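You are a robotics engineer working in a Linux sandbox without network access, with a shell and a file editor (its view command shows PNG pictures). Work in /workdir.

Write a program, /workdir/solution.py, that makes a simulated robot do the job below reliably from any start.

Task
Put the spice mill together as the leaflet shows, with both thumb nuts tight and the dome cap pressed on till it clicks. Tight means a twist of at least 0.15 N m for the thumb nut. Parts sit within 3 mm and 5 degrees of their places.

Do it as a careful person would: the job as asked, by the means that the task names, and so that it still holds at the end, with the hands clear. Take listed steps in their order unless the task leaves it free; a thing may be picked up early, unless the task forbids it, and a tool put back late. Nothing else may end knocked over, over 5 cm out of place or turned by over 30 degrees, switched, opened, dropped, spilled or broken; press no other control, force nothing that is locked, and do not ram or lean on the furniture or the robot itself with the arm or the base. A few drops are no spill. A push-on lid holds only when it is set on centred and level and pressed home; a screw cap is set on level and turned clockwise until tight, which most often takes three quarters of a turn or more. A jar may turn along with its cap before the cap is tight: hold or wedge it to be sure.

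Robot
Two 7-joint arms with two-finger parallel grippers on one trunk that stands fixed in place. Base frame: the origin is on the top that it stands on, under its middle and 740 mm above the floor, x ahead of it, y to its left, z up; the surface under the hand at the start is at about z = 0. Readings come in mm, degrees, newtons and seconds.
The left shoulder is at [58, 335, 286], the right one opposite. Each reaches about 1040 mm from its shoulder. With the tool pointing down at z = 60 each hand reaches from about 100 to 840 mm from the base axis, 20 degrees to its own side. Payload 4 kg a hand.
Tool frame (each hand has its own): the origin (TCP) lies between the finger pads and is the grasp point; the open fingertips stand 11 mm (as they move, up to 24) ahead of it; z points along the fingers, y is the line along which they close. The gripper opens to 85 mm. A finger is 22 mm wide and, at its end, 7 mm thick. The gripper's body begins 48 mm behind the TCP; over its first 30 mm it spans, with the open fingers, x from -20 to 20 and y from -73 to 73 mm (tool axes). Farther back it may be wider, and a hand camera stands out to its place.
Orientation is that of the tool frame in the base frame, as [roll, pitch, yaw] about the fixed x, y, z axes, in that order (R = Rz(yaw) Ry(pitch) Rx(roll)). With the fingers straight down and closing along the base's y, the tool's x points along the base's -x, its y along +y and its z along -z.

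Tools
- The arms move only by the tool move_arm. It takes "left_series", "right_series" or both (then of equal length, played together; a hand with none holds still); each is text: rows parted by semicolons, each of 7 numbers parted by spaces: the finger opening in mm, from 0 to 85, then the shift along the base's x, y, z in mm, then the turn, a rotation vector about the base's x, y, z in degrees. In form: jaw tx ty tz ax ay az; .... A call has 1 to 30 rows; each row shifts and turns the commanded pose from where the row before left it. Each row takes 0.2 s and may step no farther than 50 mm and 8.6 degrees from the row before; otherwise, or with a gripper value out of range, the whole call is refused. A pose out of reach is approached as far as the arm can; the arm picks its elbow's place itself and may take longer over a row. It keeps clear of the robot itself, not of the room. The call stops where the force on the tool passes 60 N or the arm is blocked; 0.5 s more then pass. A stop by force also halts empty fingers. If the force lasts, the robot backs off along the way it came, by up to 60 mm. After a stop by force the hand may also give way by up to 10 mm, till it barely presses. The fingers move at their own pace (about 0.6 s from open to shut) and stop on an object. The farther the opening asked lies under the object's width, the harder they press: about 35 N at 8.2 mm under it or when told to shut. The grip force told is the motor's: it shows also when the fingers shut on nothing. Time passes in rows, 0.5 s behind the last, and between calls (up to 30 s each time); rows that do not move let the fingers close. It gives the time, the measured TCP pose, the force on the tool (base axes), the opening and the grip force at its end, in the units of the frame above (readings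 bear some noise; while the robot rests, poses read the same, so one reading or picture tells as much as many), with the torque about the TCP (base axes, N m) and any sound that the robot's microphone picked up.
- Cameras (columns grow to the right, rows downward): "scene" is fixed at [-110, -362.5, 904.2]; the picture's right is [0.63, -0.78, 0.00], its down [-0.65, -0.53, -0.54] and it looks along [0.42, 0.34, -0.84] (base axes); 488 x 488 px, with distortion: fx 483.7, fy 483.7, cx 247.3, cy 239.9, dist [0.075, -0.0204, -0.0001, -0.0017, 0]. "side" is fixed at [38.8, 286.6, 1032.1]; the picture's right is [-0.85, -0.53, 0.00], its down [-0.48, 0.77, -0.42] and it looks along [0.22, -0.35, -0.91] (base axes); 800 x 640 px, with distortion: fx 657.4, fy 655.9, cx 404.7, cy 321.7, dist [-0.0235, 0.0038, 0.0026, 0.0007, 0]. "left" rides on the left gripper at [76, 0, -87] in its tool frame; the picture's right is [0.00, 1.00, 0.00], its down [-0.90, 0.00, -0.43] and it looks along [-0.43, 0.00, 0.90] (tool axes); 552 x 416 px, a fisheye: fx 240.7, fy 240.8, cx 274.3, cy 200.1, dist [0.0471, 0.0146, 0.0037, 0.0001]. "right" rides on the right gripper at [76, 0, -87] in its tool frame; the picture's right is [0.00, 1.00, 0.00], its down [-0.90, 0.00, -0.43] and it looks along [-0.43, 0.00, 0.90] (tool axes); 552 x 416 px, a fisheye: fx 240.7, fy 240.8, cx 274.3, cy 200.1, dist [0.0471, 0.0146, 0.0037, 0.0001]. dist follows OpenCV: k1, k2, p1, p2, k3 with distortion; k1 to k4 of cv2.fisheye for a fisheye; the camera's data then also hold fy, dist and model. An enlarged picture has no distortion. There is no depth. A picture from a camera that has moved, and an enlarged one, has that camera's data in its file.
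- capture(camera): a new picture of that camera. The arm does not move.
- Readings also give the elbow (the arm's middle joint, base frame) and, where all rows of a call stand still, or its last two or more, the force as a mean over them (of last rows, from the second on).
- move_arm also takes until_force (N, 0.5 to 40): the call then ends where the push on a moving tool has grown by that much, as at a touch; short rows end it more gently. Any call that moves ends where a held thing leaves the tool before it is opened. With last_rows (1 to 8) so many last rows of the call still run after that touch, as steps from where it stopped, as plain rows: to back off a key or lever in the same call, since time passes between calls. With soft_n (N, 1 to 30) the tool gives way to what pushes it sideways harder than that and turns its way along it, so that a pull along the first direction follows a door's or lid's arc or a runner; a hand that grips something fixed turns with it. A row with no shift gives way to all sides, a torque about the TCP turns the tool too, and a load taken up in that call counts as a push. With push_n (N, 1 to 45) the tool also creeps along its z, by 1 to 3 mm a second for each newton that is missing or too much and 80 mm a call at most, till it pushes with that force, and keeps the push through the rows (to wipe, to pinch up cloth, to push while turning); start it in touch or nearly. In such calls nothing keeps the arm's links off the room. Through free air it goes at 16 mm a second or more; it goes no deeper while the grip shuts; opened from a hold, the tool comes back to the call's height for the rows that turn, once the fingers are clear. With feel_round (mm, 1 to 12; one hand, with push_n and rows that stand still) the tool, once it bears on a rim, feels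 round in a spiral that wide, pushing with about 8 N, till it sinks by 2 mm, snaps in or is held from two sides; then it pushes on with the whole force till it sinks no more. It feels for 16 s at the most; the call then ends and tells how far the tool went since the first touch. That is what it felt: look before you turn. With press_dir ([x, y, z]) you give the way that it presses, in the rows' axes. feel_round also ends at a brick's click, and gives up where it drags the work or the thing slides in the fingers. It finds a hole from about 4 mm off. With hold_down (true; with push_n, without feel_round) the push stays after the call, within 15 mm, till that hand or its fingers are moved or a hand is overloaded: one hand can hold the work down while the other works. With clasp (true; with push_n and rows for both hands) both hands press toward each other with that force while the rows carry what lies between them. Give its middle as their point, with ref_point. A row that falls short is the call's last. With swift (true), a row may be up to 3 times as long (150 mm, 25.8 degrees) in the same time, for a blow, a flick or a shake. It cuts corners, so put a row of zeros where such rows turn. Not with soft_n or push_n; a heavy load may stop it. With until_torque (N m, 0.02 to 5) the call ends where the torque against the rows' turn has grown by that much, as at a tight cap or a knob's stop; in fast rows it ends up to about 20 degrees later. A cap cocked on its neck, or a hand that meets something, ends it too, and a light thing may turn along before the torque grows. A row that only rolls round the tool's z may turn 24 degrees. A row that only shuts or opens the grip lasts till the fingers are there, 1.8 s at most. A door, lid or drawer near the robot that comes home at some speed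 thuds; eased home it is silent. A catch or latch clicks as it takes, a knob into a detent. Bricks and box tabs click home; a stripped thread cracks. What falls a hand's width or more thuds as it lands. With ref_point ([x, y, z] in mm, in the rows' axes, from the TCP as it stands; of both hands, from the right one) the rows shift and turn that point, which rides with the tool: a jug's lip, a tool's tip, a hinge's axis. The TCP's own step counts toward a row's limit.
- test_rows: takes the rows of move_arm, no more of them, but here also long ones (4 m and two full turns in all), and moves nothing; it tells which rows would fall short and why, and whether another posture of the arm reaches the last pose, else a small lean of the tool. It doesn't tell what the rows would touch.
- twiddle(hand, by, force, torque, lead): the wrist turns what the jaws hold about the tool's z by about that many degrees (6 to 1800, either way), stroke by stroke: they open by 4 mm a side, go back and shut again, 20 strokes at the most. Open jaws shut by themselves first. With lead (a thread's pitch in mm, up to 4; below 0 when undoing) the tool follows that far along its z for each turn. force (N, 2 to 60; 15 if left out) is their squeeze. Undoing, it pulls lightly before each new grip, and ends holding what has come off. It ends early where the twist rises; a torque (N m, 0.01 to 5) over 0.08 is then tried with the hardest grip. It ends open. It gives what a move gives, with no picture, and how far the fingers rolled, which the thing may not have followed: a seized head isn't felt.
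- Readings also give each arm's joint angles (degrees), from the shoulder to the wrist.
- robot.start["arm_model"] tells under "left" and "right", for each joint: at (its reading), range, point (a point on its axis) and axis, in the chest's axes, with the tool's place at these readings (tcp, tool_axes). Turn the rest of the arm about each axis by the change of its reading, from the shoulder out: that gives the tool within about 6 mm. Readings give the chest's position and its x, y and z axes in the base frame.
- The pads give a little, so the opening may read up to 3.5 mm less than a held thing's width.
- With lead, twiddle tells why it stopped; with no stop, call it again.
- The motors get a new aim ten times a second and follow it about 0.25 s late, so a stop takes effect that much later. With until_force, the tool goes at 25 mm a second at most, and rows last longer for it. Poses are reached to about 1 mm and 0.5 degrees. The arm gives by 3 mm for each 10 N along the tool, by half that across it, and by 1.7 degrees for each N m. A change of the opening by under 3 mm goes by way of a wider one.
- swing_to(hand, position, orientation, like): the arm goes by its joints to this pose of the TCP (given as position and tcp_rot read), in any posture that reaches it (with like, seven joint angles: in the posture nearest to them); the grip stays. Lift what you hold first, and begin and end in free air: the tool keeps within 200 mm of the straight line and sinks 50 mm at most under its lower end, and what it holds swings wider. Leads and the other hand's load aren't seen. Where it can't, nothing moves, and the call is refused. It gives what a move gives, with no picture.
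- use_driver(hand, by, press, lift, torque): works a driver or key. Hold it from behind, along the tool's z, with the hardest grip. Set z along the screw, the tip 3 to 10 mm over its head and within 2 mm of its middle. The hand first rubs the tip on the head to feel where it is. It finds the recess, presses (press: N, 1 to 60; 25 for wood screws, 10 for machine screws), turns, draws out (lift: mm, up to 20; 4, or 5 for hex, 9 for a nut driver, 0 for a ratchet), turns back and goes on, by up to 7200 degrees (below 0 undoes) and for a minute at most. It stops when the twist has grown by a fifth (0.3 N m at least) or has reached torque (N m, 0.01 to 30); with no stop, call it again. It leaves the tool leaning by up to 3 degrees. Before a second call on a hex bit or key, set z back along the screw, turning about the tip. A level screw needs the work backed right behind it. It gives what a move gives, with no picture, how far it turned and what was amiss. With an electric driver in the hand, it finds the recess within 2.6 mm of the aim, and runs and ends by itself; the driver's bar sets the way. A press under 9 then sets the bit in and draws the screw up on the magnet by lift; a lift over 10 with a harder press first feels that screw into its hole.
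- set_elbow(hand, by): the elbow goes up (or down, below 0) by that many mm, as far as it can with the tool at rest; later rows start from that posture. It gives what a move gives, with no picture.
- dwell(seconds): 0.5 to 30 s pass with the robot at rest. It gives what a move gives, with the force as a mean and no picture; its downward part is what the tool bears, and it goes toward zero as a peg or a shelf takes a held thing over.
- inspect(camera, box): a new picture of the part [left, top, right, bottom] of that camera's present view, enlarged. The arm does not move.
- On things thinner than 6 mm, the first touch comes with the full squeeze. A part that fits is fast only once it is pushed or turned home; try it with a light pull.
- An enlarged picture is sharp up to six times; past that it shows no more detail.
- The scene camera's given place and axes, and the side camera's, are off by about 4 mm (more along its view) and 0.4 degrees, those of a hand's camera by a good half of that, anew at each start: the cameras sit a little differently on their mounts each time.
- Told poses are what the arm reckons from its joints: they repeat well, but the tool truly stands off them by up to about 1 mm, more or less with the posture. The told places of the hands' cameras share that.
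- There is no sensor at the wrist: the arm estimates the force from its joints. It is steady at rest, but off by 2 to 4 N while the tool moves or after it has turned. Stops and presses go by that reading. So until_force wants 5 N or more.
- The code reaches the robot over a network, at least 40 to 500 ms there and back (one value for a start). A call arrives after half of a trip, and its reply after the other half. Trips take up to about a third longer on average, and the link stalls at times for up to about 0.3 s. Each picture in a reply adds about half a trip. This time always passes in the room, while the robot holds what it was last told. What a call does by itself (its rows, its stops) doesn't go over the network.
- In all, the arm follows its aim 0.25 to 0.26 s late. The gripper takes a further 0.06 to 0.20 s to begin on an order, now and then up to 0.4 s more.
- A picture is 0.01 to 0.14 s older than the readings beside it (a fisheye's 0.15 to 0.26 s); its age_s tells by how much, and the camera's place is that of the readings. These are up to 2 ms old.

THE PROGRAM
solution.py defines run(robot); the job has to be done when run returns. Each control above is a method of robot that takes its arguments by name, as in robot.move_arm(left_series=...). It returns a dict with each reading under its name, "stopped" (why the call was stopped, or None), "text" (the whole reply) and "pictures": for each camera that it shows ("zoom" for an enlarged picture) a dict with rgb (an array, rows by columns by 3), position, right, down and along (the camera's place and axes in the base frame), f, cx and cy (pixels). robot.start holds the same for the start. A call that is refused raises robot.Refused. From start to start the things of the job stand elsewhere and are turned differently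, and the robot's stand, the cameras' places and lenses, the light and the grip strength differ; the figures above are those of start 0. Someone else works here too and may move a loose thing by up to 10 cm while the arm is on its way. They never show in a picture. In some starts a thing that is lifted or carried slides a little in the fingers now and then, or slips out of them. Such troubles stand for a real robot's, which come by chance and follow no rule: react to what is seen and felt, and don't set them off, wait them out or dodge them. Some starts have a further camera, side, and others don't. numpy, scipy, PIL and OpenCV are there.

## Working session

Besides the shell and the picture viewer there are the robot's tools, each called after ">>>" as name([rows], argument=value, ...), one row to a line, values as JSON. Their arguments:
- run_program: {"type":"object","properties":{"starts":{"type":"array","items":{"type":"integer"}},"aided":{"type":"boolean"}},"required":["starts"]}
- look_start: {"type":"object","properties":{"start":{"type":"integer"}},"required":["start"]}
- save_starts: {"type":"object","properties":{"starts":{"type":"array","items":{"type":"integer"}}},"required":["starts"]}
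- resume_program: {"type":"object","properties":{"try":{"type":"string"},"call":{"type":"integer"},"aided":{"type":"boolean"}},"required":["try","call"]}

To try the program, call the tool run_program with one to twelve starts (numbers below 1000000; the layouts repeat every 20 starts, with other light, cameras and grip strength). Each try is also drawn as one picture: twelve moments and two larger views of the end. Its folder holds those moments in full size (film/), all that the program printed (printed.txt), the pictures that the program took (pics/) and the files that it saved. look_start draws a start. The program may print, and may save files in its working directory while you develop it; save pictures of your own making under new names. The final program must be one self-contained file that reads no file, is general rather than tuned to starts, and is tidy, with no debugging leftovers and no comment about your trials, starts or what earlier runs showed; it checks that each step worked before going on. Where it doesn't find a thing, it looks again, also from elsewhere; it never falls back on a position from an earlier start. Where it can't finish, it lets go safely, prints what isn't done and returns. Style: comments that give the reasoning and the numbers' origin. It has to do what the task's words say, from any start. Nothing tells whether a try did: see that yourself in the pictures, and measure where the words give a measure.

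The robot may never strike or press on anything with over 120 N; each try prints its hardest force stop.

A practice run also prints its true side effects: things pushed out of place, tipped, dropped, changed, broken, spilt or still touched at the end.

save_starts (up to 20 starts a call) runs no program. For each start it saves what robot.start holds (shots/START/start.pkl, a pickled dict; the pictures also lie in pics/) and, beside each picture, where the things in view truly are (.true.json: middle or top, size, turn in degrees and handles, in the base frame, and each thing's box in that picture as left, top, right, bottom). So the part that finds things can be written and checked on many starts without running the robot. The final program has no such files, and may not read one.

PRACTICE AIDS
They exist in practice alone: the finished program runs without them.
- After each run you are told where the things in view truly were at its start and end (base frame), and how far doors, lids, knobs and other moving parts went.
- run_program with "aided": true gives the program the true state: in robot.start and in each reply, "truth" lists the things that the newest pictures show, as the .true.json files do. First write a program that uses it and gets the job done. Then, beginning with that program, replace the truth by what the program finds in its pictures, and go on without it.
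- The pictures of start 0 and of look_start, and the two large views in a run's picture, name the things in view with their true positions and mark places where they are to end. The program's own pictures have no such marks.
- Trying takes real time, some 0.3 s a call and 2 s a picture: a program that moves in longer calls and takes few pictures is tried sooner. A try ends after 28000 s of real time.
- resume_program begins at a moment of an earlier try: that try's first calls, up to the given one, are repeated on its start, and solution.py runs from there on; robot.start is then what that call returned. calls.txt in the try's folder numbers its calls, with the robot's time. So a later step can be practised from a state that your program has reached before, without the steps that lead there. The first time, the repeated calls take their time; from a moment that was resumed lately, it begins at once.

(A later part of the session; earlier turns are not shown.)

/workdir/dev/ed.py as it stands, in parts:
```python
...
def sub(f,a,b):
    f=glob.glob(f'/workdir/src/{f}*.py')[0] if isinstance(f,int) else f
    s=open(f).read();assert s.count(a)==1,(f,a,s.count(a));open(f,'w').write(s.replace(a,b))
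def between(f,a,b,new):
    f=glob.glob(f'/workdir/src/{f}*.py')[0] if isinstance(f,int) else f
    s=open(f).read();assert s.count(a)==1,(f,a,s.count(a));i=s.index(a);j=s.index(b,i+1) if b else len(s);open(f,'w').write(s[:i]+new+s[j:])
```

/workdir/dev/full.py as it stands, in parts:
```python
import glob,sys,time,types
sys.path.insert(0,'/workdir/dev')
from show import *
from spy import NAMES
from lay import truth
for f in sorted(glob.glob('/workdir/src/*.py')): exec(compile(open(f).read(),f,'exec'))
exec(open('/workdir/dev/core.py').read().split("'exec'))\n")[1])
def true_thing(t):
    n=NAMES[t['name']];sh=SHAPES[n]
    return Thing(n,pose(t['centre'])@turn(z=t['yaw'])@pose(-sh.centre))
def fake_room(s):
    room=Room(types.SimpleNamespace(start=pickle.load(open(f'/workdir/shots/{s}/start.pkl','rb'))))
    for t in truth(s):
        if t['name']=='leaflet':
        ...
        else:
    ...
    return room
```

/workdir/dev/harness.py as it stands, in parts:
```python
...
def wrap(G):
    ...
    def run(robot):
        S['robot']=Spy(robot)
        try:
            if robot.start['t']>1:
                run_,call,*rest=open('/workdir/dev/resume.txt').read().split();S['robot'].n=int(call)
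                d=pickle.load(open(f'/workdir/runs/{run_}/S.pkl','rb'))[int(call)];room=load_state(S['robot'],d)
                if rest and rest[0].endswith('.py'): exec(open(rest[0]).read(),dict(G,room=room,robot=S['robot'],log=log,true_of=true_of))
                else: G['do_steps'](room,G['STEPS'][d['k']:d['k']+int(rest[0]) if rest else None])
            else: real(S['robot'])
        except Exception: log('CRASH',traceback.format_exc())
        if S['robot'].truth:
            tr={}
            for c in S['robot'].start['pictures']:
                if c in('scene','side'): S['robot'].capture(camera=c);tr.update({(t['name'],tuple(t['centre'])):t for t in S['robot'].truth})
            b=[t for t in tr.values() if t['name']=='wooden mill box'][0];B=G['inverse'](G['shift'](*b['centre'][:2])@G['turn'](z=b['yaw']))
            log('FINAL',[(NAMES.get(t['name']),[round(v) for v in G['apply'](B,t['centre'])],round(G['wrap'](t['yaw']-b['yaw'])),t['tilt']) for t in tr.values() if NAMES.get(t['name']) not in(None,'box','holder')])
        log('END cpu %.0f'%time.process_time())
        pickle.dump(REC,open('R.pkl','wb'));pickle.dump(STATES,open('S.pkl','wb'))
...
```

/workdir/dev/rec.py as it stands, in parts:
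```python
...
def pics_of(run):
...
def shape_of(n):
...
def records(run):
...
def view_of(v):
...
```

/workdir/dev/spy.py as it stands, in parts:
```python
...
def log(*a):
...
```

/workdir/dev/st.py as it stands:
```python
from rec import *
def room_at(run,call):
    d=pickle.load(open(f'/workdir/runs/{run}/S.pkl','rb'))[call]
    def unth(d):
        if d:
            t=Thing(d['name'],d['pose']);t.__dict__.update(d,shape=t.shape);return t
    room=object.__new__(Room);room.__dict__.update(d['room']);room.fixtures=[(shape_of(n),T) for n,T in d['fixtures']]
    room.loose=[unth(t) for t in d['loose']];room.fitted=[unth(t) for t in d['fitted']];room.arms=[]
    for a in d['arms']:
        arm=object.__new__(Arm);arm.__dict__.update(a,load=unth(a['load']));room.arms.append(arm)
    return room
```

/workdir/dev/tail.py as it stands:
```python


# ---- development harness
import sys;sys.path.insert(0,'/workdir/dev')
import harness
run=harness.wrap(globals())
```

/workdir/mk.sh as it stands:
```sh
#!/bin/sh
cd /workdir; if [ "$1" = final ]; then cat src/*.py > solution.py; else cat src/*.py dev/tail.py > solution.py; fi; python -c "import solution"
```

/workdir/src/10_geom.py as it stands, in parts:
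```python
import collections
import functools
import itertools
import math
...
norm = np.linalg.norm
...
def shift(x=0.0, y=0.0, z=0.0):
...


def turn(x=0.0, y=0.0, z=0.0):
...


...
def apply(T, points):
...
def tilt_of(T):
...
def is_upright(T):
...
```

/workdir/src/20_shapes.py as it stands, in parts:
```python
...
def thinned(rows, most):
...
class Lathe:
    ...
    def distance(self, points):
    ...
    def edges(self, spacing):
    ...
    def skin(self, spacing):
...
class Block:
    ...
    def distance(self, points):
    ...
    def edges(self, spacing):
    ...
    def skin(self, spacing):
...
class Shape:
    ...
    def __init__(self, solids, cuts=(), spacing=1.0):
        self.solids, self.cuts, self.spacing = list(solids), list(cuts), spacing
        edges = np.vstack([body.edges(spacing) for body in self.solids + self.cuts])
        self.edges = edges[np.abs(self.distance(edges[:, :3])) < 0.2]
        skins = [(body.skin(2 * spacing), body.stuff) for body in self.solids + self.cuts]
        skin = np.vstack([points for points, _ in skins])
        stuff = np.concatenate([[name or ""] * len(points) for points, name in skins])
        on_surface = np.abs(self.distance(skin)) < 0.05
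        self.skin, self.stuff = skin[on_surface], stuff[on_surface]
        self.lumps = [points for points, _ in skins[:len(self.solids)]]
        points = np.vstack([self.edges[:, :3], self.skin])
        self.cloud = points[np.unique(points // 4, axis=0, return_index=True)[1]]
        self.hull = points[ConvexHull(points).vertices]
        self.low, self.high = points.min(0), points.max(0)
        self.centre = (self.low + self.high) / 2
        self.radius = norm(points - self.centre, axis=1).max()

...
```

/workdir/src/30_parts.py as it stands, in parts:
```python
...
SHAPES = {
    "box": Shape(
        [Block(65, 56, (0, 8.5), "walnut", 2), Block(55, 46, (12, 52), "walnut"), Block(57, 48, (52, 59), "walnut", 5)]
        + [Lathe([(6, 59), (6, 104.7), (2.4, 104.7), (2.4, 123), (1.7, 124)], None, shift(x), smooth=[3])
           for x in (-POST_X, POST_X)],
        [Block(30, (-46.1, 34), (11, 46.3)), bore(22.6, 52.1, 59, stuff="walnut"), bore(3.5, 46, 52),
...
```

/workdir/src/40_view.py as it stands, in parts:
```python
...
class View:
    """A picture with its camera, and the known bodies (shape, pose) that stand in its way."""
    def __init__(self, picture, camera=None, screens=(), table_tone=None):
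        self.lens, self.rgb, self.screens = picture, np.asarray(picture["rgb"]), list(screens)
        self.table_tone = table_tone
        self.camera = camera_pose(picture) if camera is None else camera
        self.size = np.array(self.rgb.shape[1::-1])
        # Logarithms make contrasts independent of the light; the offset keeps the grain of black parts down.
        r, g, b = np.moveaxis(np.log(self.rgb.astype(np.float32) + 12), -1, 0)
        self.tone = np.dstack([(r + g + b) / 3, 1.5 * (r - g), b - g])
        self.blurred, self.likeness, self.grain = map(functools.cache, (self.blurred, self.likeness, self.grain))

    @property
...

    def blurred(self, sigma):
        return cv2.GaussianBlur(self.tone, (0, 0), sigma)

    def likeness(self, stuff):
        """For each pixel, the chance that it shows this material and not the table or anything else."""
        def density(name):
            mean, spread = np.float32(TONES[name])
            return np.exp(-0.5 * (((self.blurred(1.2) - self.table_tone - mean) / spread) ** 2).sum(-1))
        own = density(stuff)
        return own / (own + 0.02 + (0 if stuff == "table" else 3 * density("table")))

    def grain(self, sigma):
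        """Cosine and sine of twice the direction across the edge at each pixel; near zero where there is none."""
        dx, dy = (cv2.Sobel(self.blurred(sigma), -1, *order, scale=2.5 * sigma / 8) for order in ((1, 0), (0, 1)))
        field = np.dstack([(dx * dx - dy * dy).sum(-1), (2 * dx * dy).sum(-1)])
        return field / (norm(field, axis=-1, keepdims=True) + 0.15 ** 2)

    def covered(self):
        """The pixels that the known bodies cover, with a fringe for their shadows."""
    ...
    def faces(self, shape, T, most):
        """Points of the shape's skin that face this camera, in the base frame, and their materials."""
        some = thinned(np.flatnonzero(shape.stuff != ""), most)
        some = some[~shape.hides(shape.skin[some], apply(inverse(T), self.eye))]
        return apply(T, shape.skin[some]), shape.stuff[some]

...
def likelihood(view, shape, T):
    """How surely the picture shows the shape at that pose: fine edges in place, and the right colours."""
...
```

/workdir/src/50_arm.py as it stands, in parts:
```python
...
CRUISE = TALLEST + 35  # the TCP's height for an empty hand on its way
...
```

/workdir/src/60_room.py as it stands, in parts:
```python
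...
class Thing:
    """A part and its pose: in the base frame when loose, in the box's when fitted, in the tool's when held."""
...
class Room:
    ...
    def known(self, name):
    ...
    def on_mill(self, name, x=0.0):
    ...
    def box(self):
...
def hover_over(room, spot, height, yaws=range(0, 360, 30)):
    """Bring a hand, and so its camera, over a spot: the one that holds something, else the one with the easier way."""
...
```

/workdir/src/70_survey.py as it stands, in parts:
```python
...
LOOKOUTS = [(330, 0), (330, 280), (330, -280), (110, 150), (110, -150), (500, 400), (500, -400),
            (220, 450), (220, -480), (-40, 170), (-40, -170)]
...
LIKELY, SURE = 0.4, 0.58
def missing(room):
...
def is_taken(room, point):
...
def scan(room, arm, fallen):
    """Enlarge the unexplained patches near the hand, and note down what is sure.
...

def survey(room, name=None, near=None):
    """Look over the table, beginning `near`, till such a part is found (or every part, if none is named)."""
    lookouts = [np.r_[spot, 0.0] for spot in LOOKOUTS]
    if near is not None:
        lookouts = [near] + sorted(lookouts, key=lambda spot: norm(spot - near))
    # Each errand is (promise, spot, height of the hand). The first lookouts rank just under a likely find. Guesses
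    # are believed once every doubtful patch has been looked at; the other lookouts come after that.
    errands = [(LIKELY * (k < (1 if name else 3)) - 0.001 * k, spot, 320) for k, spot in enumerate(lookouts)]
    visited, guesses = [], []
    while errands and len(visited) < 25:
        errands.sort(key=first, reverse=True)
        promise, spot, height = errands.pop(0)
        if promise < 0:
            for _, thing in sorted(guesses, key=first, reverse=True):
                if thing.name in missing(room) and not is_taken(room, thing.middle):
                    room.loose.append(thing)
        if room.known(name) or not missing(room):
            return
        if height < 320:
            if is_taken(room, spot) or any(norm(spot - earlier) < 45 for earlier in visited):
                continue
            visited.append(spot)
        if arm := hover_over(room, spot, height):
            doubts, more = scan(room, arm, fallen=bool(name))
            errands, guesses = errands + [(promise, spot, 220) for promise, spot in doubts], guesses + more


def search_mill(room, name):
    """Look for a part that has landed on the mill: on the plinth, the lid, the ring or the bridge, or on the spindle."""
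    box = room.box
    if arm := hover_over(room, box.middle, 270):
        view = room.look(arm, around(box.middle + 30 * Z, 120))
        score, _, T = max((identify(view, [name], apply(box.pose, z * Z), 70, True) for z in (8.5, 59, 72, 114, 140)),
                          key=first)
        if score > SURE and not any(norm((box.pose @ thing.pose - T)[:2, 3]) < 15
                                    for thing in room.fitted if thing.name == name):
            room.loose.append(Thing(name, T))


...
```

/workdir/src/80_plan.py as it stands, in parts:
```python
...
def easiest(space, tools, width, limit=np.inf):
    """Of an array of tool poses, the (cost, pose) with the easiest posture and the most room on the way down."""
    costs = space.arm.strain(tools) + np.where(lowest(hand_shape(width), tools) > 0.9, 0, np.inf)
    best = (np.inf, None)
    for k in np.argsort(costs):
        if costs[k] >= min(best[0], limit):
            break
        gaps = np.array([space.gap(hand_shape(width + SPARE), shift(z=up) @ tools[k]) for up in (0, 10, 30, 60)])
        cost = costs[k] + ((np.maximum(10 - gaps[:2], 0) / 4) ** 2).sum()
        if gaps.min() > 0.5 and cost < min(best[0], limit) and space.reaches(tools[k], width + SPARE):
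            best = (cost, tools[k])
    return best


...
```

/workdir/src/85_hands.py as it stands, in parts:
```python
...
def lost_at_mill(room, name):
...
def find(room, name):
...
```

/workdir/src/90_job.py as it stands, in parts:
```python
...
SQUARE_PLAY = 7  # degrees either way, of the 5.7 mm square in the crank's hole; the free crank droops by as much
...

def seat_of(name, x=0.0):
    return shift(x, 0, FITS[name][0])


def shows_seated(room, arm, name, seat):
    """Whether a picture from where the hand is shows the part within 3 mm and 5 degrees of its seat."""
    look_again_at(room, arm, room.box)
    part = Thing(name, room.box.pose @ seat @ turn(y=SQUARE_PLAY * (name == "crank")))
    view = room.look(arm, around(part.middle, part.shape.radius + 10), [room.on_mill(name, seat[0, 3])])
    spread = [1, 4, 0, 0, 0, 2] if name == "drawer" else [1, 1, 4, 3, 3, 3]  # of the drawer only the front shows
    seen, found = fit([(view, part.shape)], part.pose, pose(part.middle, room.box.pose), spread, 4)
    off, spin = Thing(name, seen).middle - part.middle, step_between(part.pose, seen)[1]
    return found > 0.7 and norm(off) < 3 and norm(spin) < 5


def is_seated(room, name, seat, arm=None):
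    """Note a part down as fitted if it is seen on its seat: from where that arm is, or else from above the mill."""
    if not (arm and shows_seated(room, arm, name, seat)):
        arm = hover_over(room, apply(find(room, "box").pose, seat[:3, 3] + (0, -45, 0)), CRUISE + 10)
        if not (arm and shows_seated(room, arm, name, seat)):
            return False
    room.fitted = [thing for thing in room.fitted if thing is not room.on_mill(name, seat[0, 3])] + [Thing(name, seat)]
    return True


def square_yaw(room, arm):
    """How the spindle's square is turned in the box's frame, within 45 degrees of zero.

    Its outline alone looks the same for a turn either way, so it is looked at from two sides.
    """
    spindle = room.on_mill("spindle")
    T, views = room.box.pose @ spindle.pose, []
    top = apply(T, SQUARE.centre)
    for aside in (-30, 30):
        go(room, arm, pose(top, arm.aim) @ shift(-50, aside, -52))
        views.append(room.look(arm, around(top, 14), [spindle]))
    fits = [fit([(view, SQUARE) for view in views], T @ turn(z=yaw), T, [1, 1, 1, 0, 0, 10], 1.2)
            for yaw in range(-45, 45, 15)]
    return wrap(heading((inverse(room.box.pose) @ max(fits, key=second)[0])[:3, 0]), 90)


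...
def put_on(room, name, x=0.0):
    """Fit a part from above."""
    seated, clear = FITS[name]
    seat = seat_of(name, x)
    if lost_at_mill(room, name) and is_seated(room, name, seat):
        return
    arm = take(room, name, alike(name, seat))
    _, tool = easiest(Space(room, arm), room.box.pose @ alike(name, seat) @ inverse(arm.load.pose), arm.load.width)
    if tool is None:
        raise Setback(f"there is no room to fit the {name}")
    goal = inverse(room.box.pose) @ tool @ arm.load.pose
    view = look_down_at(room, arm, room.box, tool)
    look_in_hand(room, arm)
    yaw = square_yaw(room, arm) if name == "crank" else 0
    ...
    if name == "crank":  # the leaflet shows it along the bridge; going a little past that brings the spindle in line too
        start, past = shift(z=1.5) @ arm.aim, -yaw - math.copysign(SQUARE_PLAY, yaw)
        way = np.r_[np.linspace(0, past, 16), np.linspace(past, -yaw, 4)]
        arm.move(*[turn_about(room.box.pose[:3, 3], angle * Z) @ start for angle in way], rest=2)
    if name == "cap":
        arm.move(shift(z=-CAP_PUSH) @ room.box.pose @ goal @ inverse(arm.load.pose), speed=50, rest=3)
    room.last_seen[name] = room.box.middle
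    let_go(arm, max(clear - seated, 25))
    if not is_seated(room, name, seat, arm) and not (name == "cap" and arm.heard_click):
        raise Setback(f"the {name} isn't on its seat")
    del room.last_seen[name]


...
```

View /tmp/m.png

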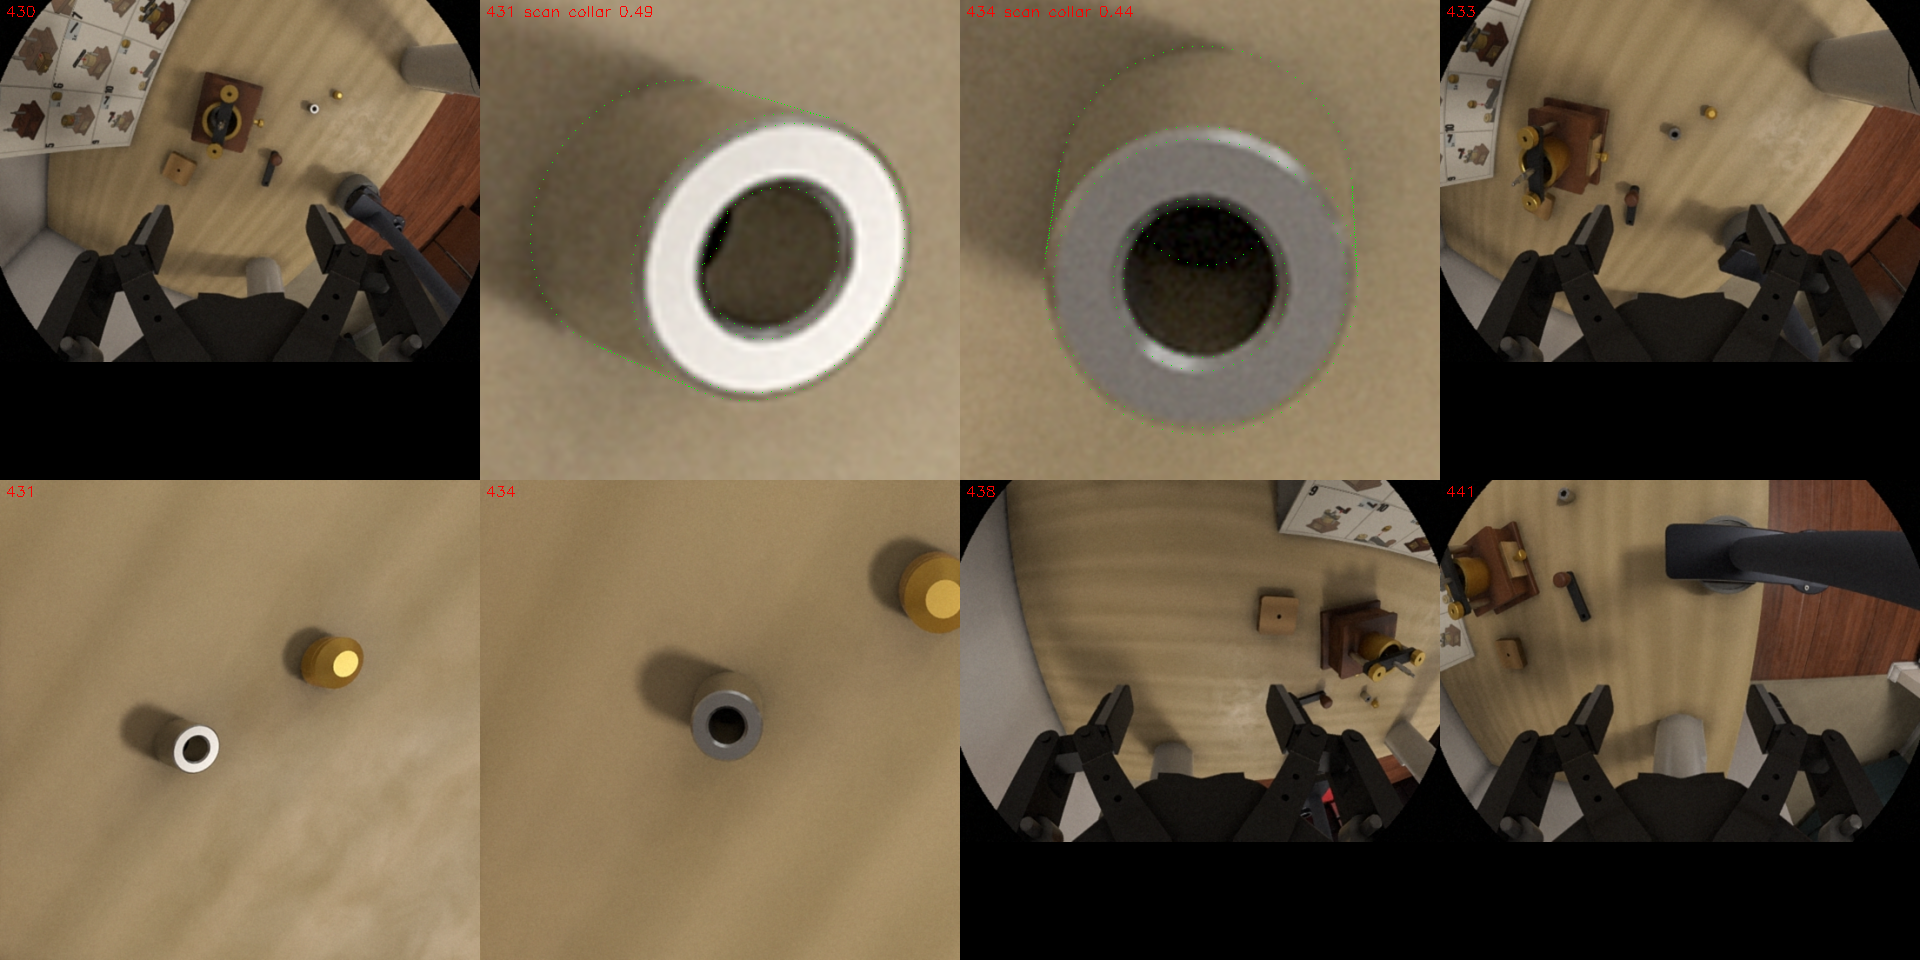

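```bash
cd /workdir/dev; cat > /tmp/a.py <<'E'
import sys;sys.path.insert(0,'/workdir/dev')
from st import *
ims=[]
for run,call,n in (('033_start19',428,435),('033_start3',66,None),('033_start4',67,None)):
    room=room_at(run,call);R=records(run)
    calls=[(int(l.split()[0]),l) for l in open(f'/workdir/runs/{run}/log.txt') if re.match(r'\d+ (inspect|capture)',l)];P=pics_of(run)
    r=[r for r in R if r['f']=='id' and (n is None or r['views'][0]['n']==n)][0];v=r['views'][0]
    k=max(i for i,(c,l) in enumerate(calls) if c<v['n'] and 'capture' in l)
    arm=room.arms['right' in calls[k][1]]
    view=View(dict(arm.lens,rgb=cv2.imread(P[k])[:,:,::-1]),v['camera'],[(shape_of(n),T) for n,T in v['screens'] if n],v['tone'])
    print(run,arm.side,arm.mount[:3,3])
    odd = (view.likeness("table") < 0.5) & ndimage.binary_dilation(norm(view.grain(1.0), axis=-1) > 0.45, iterations=3)
    im=view.rgb.copy();c=view.covered();im[c&~ndimage.binary_erosion(c)]=(0,255,0);im[odd&~c,0]=255
    ims.append(cv2.resize(im[150:400,100:460],None,fx=2,fy=2,interpolation=cv2.INTER_NEAREST))
cv2.imwrite('/tmp/m.png',np.hstack(ims)[:,:,::-1])
E
python /tmp/a.py
```

```text
033_start19 left [ 78.33  -0.99 -86.67]
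033_start3 right [ 77.26  -0.2  -85.52]
033_start4 right [ 73.95   1.59 -84.34]
```

View /tmp/m.png

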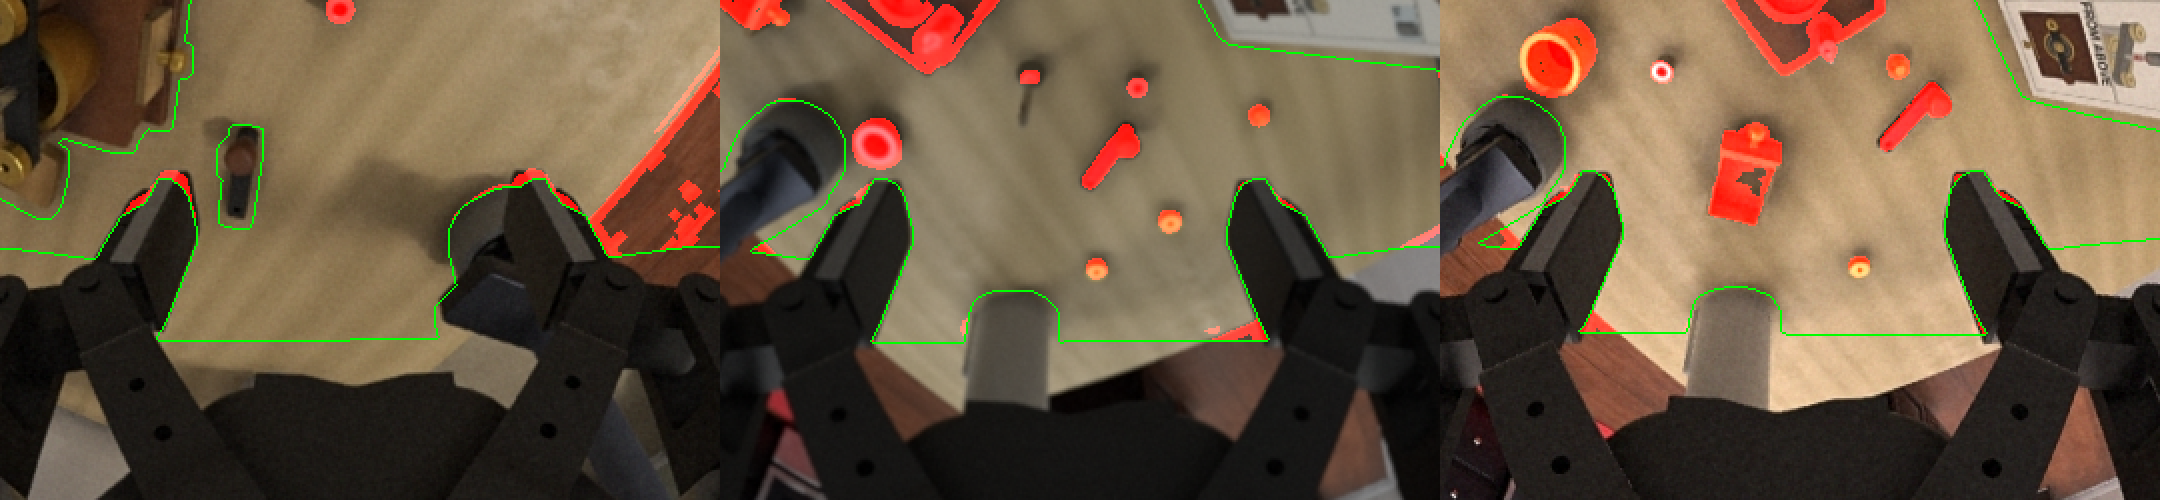

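```bash
cd /workdir/dev; cat ed.py; cat idt.py; cat > /tmp/lk.py <<'E'
import sys;sys.path.insert(0,'/workdir/dev')
from rec import *
out=[]
for d in sorted(glob.glob('/workdir/runs/03[23]*'))+sorted(glob.glob('/workdir/runs/02[23]*')):
    run=os.path.basename(d)
    if not os.path.exists(d+'/R.pkl'): continue
    for r in records(run):
        if r['f'] in('id','rec') and r['name'] in('collar','ring','spindle') and r['truth']:
            T=r['r'][0];sh=SHAPES[r['name']];p=apply(T,sh.centre)
            ok=any(NAMES.get(t['name'])==r['name'] and norm(t['centre']-p)<8 for t in r['truth'])
            if r['r'][1]<0.2: continue
            new=likelihood(view_of(r['views'][0]),sh,T)+0.1*is_upright(T)
            out.append((r['name'],ok,round(r['r'][1],2),round(float(new),2),round(tilt_of(T))))
for n in('collar','ring','spindle'):
    for ok in(True,False): print(n,ok,' '.join(f"{o[2]:.2f}>{o[3]:.2f}{'L'*(o[4]>5)}" for o in sorted(out) if o[:2]==(n,ok)))
E
python - <<'E'
from ed import *
sub(20,"""        self.lumps = [points for points, _ in skins[:len(self.solids)]]
""","""        self.lumps = [np.vstack([body.skin(2 * spacing), body.edges(spacing / 3)[:, :3]]) for body in self.solids]
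""")
sub(40,"""        some = thinned(np.flatnonzero(shape.stuff != ""), most)
""","""        mirrors_table = (shape.stuff == "steel") & (shape.distance(shape.skin + T[2, :3]) < 0.5)  # it doesn't face up
        some = thinned(np.flatnonzero((shape.stuff != "") & ~mirrors_table), most)
""")
E
python /tmp/lk.py
```

```text
import glob
def sub(f,a,b):
    f=glob.glob(f'/workdir/src/{f}*.py')[0] if isinstance(f,int) else f
    s=open(f).read();assert s.count(a)==1,(f,a,s.count(a));open(f,'w').write(s.replace(a,b))
def between(f,a,b,new):
    f=glob.glob(f'/workdir/src/{f}*.py')[0] if isinstance(f,int) else f
    s=open(f).read();assert s.count(a)==1,(f,a,s.count(a));i=s.index(a);j=s.index(b,i+1) if b else len(s);open(f,'w').write(s[:i]+new+s[j:])
# re-run the recorded identify calls; list those where a true part lies near the spot
from rec import *
t0=time.time();bad=n=0
for run in sys.argv[1:]:
    for r in records(run):
        if r['f']!='id': continue
        near=[t for t in r['truth'] if NAMES.get(t['name']) in r['names'] and np.abs(np.array(t['centre'][:2])-r['spot'][:2]).max()<r['reach']]
        if not near: continue
        s,name,T=identify(view_of(r['views'][0]),r['names'],r['spot'],r['reach'],any(t['tilt']>5 for t in near));n+=1
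        ok=name and any(NAMES[t['name']]==name and norm(apply(T,SHAPES[name].centre)-t['centre'])<5 for t in near)
        if not ok or s<SURE: print(run,r['views'][0]['n'],[NAMES[t['name']] for t in near],'->',name,round(s,2),ok,'was',r['name'],round(r['r'][1],2))
print(n,'%.0fs'%(time.time()-t0))
collar True 0.37>0.53 0.38>0.56 0.41>0.55 0.43>0.58 0.43>0.61 0.43>0.63 0.44>0.61 0.44>0.61 0.44>0.61 0.44>0.61 0.44>0.62 0.44>0.62 0.45>0.61 0.45>0.61 0.45>0.62 0.45>0.62 0.45>0.63 0.46>0.62 0.46>0.63 0.46>0.68 0.47>0.56 0.47>0.56 0.47>0.61 0.47>0.66 0.48>0.64 0.48>0.64 0.48>0.66 0.48>0.67 0.48>0.67 0.49>0.49 0.49>0.55 0.49>0.67 0.50>0.51 0.50>0.63 0.50>0.64 0.50>0.66 0.50>0.67 0.51>0.51 0.51>0.63 0.51>0.67 0.51>0.68 0.51>0.69 0.52>0.64 0.52>0.68 0.52>0.70 0.52>0.70 0.54>0.62 0.55>0.68 0.57>0.71 0.58>0.71 0.61>0.72 0.76>0.78 0.76>0.78 0.76>0.79 0.77>0.81 0.79>0.82 0.79>0.82 0.79>0.82 0.80>0.81 0.80>0.83 0.82>0.84
collar False 0.21>0.20 0.21>0.21L 0.22>0.10 0.22>0.23L 0.23>0.23L 0.25>0.10 0.26>0.10 0.26>0.10 0.27>0.10 0.27>0.10 0.28>0.10 0.28>0.10 0.28>0.10 0.28>0.28L 0.29>0.10 0.32>0.10 0.32>0.10 0.33>0.10 0.33>0.10 0.33>0.10 0.33>0.10 0.34>0.10 0.34>0.10 0.36>0.10 0.36>0.27 0.36>0.36L 0.37>0.37L 0.41>0.00L 0.41>0.42L 0.43>0.00L 0.43>0.44L 0.45>0.10
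ring True 0.59>0.70 0.61>0.70 0.63>0.70 0.63>0.70 0.64>0.70 0.64>0.72 0.66>0.71 0.66>0.71 0.67>0.70 0.68>0.70 0.70>0.75 0.70>0.75 0.71>0.74 0.71>0.74 0.71>0.76 0.73>0.73 0.73>0.73 0.73>0.74 0.74>0.74 0.74>0.76 0.75>0.75 0.76>0.76 0.76>0.76 0.76>0.76 0.77>0.76 0.77>0.77 0.77>0.77 0.77>0.77 0.78>0.78 0.78>0.79 0.81>0.82
ring False 0.20>0.20 0.22>0.22 0.23>0.10 0.23>0.22 0.25>0.10 0.25>0.25 0.26>0.25 0.26>0.26 0.27>0.27 0.47>0.47L
spindle True 0.47>0.49L 0.48>0.49 0.50>0.52L 0.53>0.55L 0.53>0.55L 0.54>0.56L 0.59>0.67 0.63>0.70 0.65>0.72 0.65>0.75 0.66>0.70 0.67>0.74 0.68>0.78 0.70>0.74 0.71>0.85 0.72>0.81 0.72>0.81 0.73>0.75 0.74>0.82 0.75>0.82 0.75>0.82 0.75>0.88 0.76>0.83 0.77>0.83 0.78>0.89 0.79>0.81 0.79>0.87
spindle False 0.30>0.32 0.32>0.32 0.34>0.34 0.35>0.34 0.35>0.36 0.37>0.36 0.37>0.37 0.39>0.39L 0.41>0.41L 0.44>0.44
```

```bash
cd /workdir/dev; python - <<'E'
from ed import *
between(70,"def survey(room","def search_mill",'''def believe(room, guesses):
    for _, thing in sorted(guesses, key=first, reverse=True):
        if thing.name in missing(room) and not is_taken(room, thing.middle):
            room.loose.append(thing)


def survey(room, name=None, near=None):
    """Look over the table, beginning `near`, till such a part is found (or every part, if none is named)."""
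    def is_done():
        return room.known(name) or not missing(room)

    lookouts = [np.r_[spot, 0.0] for spot in LOOKOUTS]
    if near is not None:
        lookouts = [near] + sorted(lookouts, key=lambda spot: norm(spot - near))
    # Each errand is (promise, spot, height of the hand). The first lookouts rank just under a likely find. Guesses
    # are believed once every promising patch has been looked at; the other patches and lookouts come after that.
    errands = [(LIKELY * (k < (1 if name else 3)) - 0.001 * k, spot, 320) for k, spot in enumerate(lookouts)]
    visited, guesses = [], []
    while errands and not is_done():
        _, spot, height = errands.pop(0)
        is_new = len(visited) < 25 and not is_taken(room, spot) and all(norm(spot - other) > 45 for other in visited)
        if height == 320 or is_new:
            visited += [spot] * (height < 320)
            if arm := hover_over(room, spot, height):
                doubts, more = scan(room, arm, fallen=bool(name))
                errands, guesses = errands + [(promise, spot, 220) for promise, spot in doubts], guesses + more
        errands.sort(key=first, reverse=True)
        if not errands or errands[0][0] < LIKELY / 2:
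            believe(room, guesses)


''')
sub(40,"""        self.blurred, self.likeness, self.grain = map(functools.cache, (self.blurred, self.likeness, self.grain))
""","")
for n in("blurred(self, sigma)","likeness(self, stuff)","grain(self, sigma)"):
    sub(40,"    def "+n,"    @functools.lru_cache(6)\n    def "+n)
sub(10,"import collections\n","import collections\nimport contextlib\n")
between(90,"def is_seated","def square_yaw",'''def is_seated(room, name, seat, arm=None):
    """Note a part down as fitted if it is seen on its seat: from where that arm is, or else from above the mill."""
    seen = False
    with contextlib.suppress(Setback):  # the box may have been pushed along; it is found again below
        seen = arm and shows_seated(room, arm, name, seat)
    if not seen:
        arm = hover_over(room, apply(find(room, "box").pose, seat[:3, 3] + (0, -45, 0)), CRUISE + 10)
        seen = arm and shows_seated(room, arm, name, seat)
    if seen:
        earlier = room.on_mill(name, seat[0, 3])
        room.fitted = [thing for thing in room.fitted if thing is not earlier] + [Thing(name, seat)]
    return seen


''')
E
grep -n "cache" /workdir/src/*.py; cd /workdir; sed -n '/STEP put the dome/,/STEP press/p' runs/033_start4/log.txt | grep -v -E "^[0-9]+ (inspect|capture)" | cut -c1-260 | head -50
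```

```text
/workdir/src/30_parts.py:106:@functools.cache
/workdir/src/40_view.py:82:    @functools.lru_cache(6)
/workdir/src/40_view.py:86:    @functools.lru_cache(6)
/workdir/src/40_view.py:95:    @functools.lru_cache(6)
/workdir/src/80_plan.py:25:@functools.cache
STEP put the dome cap on 03:46 call 401 cpu 131 t1406
  PLAN cap [ 374.81 -122.15    8.55] None 0.5s
  PLAN cap [ 374.81 -122.15    8.55] ('left', np.float64(8.0), 'tilt', 10, 'grip', np.int64(6)) 3.3s
402 mo l until_force=12.0 t1413 338.4,-55.1,160.6 -179.9,0.2,-60.4 F-1.6,0,-1.1 Mz-0.03 w85.2/0  | q 41,33,-20,93,13,57,-5
  REC look_down_at cap 0.85 [-0.27 -0.12 -0.  ] err[-0.5 -0.3 -0.5] yaw180 tilt0
404 mo l  t1416 379.3,-129.1,200.3 -179.6,9.9,-59.8 F1.4,0.9,0.1 Mz0.03 w27.6/0  | q 48,48,-18,56,13,88,-3
405 mo l until_force=12.0 t1423 379.8,-130,71.1 -179.6,10.2,-59.8 F-0.2,-1,1.6 Mz0.03 w27.6/0 stopped in row 18 (left hand): FORCE; .. line, as far along as the tool got | q 48,56,-16,65,15,72,-5
PRINT Trying to put the dome cap on: the left hand met something on its way.
> recover
406 mo l  t1424 379,-129.6,70.9 -179.6,10.3,-59.8 F-1.4,-0.6,-0.1 Mz0.04 w31.6/0  | q 48,56,-16,65,15,72,-5
407 mo l  t1428 378.8,-129.7,219.9 -179.7,10.1,-59.8 F-1.7,1.8,-1.6 Mz0.02 w31.6/0  | q 49,47,-17,53,13,91,-3
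STEP put the dome cap on 03:46 call 407 cpu 135 t1428
  PLAN cap [ 374.54 -122.26    8.55] None 0.4s
  PLAN cap [ 374.54 -122.26    8.55] ('right', np.float64(8.0), 'tilt', 20, 'grip', np.int64(3)) 3.0s
408 mo l  t1438 402.7,435.4,393.4 -179.7,-0.1,16.2 F-0.8,0.4,-0.8 Mz0.03 w31.6/0  | q -10,6,8,84,0,90,2
409 mo l  t1440 388.6,450.4,409.6 179.6,-0.1,19.7 F-1.7,1,-0.7 Mz0.05 w31.6/0  | q -12,5,9,83,-1,92,2
410 sw l  t1441 390.3,450.3,409.7 179.9,0.2,19.9 F-1.3,0.2,-0.2 Mz0.08 w31.6/0  | q -19,5,1,82,0,93,0
411 mo r  t1447 310.3,-83.4,198.9 179.7,-0.1,-30.1 F0.8,-0.8,0.6 Mz-0.14 w84.8/0  | q 30,15,-17,112,6,54,-80
412 mo r until_force=12.0 t1448 310.5,-83.6,193.8 179.8,-0.1,-30.1 F0.2,0.8,0.5 Mz0.06 w84.8/0  | q 31,15,-17,113,6,53,-81
  REC look_down_at cap 0.86 [-0.15  0.04 -0.  ] err[-0.6 -0.2 -0.5] yaw180 tilt0
414 mo r  t1451 380.4,-127.5,201.3 179.9,20,-40 F-0.1,0,-1.9 Mz0.18 w28/0  | q 8,24,-14,101,-13,66,-55
415 mo r until_force=12.0 t1458 379.8,-126.8,56.9 179.8,20,-40 F0.1,0.4,1.5 Mz0.09 w28/0  | q 9,40,-14,110,-12,42,-51
  FIT look_again_at cap 1 0.98 [-0.39  0.15 -0.  ] [ 0. -0.  0.] err[-1.  -0.1 -0.5] yaw180 tilt0
  FIT look_again_at cap 2 0.98 [ 0.33 -0.2   0.35] [-0.  0.  0.] err[-0.7 -0.3 -0.1] yaw180 tilt0
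417 mo r  t1459 380,-126.8,57.2 179.9,19.9,-40 F0.2,0.6,1 Mz0.03 w28/0  | q 9,39,-14,110,-12,42,-51
418 mo r until_force=9.0 t1462 379.8,-127.2,27.2 179.8,19.9,-40 F0.2,0.6,0.7 Mz0.02 w28/0  | q 9,43,-14,111,-12,38,-50
419 mo r  t1463 379.9,-127.2,27.2 179.9,19.9,-40 F0.4,0.5,0.5 Mz0 w18/34  | q 9,43,-14,111,-12,38,-50
420 mo r  t1465 379.8,-126.8,62.8 179.9,19.9,-40 F0.5,0.8,-1.3 Mz-0.03 w18/34  | q 9,39,-14,110,-12,43,-51
> set_down
421 mo r until_force=12.0 t1468 386.1,-175.7,38.8 179.9,20.3,30 F0,-0.5,0.7 Mz0.19 w18/34  | q 13,46,-21,101,18,57,-13
422 mo r until_force=6.0 t1470 386.6,-175.6,27.5 179.9,20.3,29.9 F-0.5,-0.9,0 Mz-0.31 w18/33  | q 13,48,-20,102,18,55,-14
423 mo r  t1472 386.7,-175.5,27.7 179.9,20.3,29.9 F-0.3,-0.9,0.1 Mz-0.31 w27.6/0  | q 13,48,-20,102,18,55,-14
424 mo r  t1474 385.8,-176.1,107.9 179.9,20.2,29.9 F0.5,-1.6,-2.3 Mz-0.31 w27.6/0  | q 11,39,-23,99,15,66,-11
> survey cap
425 mo r  t1477 380.2,-179.1,319.8 179.7,0,30.1 F0.4,0.1,-2.7 Mz-0.19 w85.2/0  | q 3,8,-26,96,4,76,1
  ID [ 380.   -178.75] 20.0 True 0.82 cap 0 0.6s err[ 0.7  0.2 -0.5] yaw-111 tilt0
  PLAN cap [ 380.74 -179.75    8.55] ('left', np.float64(1.2), 'tilt', 0, 'grip', np.int64(0)) 0.2s
428 mo r  t1483 389.8,-450,409.5 180,-0.1,-20.1 F-1,-0.7,-2.4 Mz-0.27 w85.2/0  | q -22,5,-3,82,0,92,0
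429 mo l  t1490 343.1,-113.4,236.1 -179.9,0.3,-59.8 F-1.3,0.2,-1.7 Mz-0.02 w85.2/0  | q 43,35,-26,74,15,74,-9
430 mo l  t1492 343.5,-113,236.3 -180,0.2,-59.8 F-2,-0.1,-0.2 Mz-0.01 w85.2/0  | q 43,35,-26,74,15,74,-9
  REC look_down_at cap 0.85 [-0.68  0.39 -0.  ] err[ 0.1  0.6 -0.5] yaw-111 tilt0
432 mo l  t1495 380,-179.1,199.1 -179.9,0.1,-64.8 F-1.9,1.6,-1 Mz0.01 w28/0  | q 47,47,-26,58,19,78,-4
433 mo l until_force=12.0 t1502 380.2,-179.1,55.3 -179.9,0,-64.7 F0.7,-1.9,1.1 Mz0.04 w28/0  | q 47,56,-23,69,22,59,-7
  FIT look_again_at cap 1 0.98 [-0.06 -0.39 -0.  ] [ 0.  0. -0.] err[ 0.   0.2 -0.5] yaw-111 tilt0
  FIT look_again_at cap 2 0.97 [-0.06  0.33 -0.56] [ 0.  0. -0.] err[-0.1  0.6 -1. ] yaw-111 tilt0
435 mo l  t1503 380.1,-179.2,55.3 -179.9,0,-64.7 F0.6,-2.5,1.3 Mz0.01 w28/0  | q 47,56,-23,69,22,59,-7
436 mo l until_force=9.0 t1506 380.1,-179.3,24.3 -179.9,0,-64.7 F-1.8,0.4,-1.1 Mz0.05 w28/0  | q 47,58,-22,70,23,56,-8
437 mo l  t1507 380,-179.3,24.3 -179.9,0,-64.7 F-2.5,0.6,-0.6 Mz0.01 w18/34  | q 47,58,-22,70,23,56,-8
438 mo l  t1509 379.5,-179.5,59.9 -179.9,-0.1,-64.7 F0.1,1.1,-3 Mz0.01 w18/34  | q 47,55,-22,69,22,60,-7
439 mo l  t1514 309.5,46.2,180.1 -179.9,0,-70.3 F-1.3,1.4,-0.5 Mz-0.12 w18/34  | q 25,22,-32,109,14,53,8
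```

```bash
cd /workdir/dev; sed -i 's/lru_cache(6)/lru_cache(8)/' ../src/40_view.py; python - <<'E'
from ed import *
sub(90,"""    part = Thing(name, room.box.pose @ seat @ turn(y=SQUARE_PLAY * (name == "crank")))
""","""    part = Thing(name, room.box.pose @ seat)
""")
between(90,"def seat_of","def shows_seated","")
sub(90,"""    seat = seat_of(name, x)
    if lost_at_mill(room, name) and is_seated(room, name, seat):
""","""    seat = shift(x, 0, seated)
    settled = seat @ turn(y=SQUARE_PLAY * (name == "crank"))
    if lost_at_mill(room, name) and is_seated(room, name, settled):
""")
sub(90,"""    if not is_seated(room, name, seat, arm) and not""","""    if not is_seated(room, name, settled, arm) and not""")
sub(80,"""        cost = costs[k] + ((np.maximum(10 - gaps[:2], 0) / 4) ** 2).sum()
""","""        cost = costs[k] + ((np.maximum(10 - gaps, 0) / 4) ** 2).sum()
""")
sub(80,"for up in (0, 10, 30, 60)])","for up in (0, 12, 35, 60)])")
sub('/workdir/dev/harness.py',"""        log('END cpu %.0f'%time.process_time())""","""        import resource;log('END cpu %.0f'%time.process_time(),'rss',resource.getrusage(0).ru_maxrss//1000)""")
E
cd ..; ./mk.sh; for r in 3 4 5 6 8 19; do echo -n "$r: "; awk '/^STEP/{s=$0} /> feel_onto/{f=1;n=0} f&&/until_force=6/{n++} f&&/FIT shows_seated/{f=0; split(s,a," "); printf "%s-%s:%d  ", a[4],a[5], n}' runs/033_start$r/log.txt; echo; done
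```

```text
3: grinding-ring:1  spindle-03:22:2  hopper-03:25:3  bridge-03:27:2  first-thumb:1  second-thumb:1  collar-03:44:2  crank-03:45:1  dome-cap:1  
4: grinding-ring:1  spindle-03:22:1  hopper-03:25:3  bridge-03:26:2  first-thumb:1  second-thumb:1  collar-03:43:2  crank-03:44:1  dome-cap:1  
5: grinding-ring:1  spindle-03:21:1  hopper-03:22:3  bridge-03:24:10  first-thumb:1  second-thumb:1  collar-03:43:2  crank-03:45:1  dome-cap:1  
6: grinding-ring:1  spindle-03:22:2  hopper-03:23:3  bridge-03:25:2  first-thumb:1  second-thumb:1  collar-03:45:2  crank-03:46:1  dome-cap:2  
8: grinding-ring:1  spindle-03:22:2  hopper-03:24:3  bridge-03:26:2  first-thumb:1  second-thumb:1  collar-03:44:2  crank-03:45:1  dome-cap:1  
19: grinding-ring:1  spindle-03:26:2  hopper-03:27:3  bridge-03:29:5  first-thumb:1  second-thumb:1  
```

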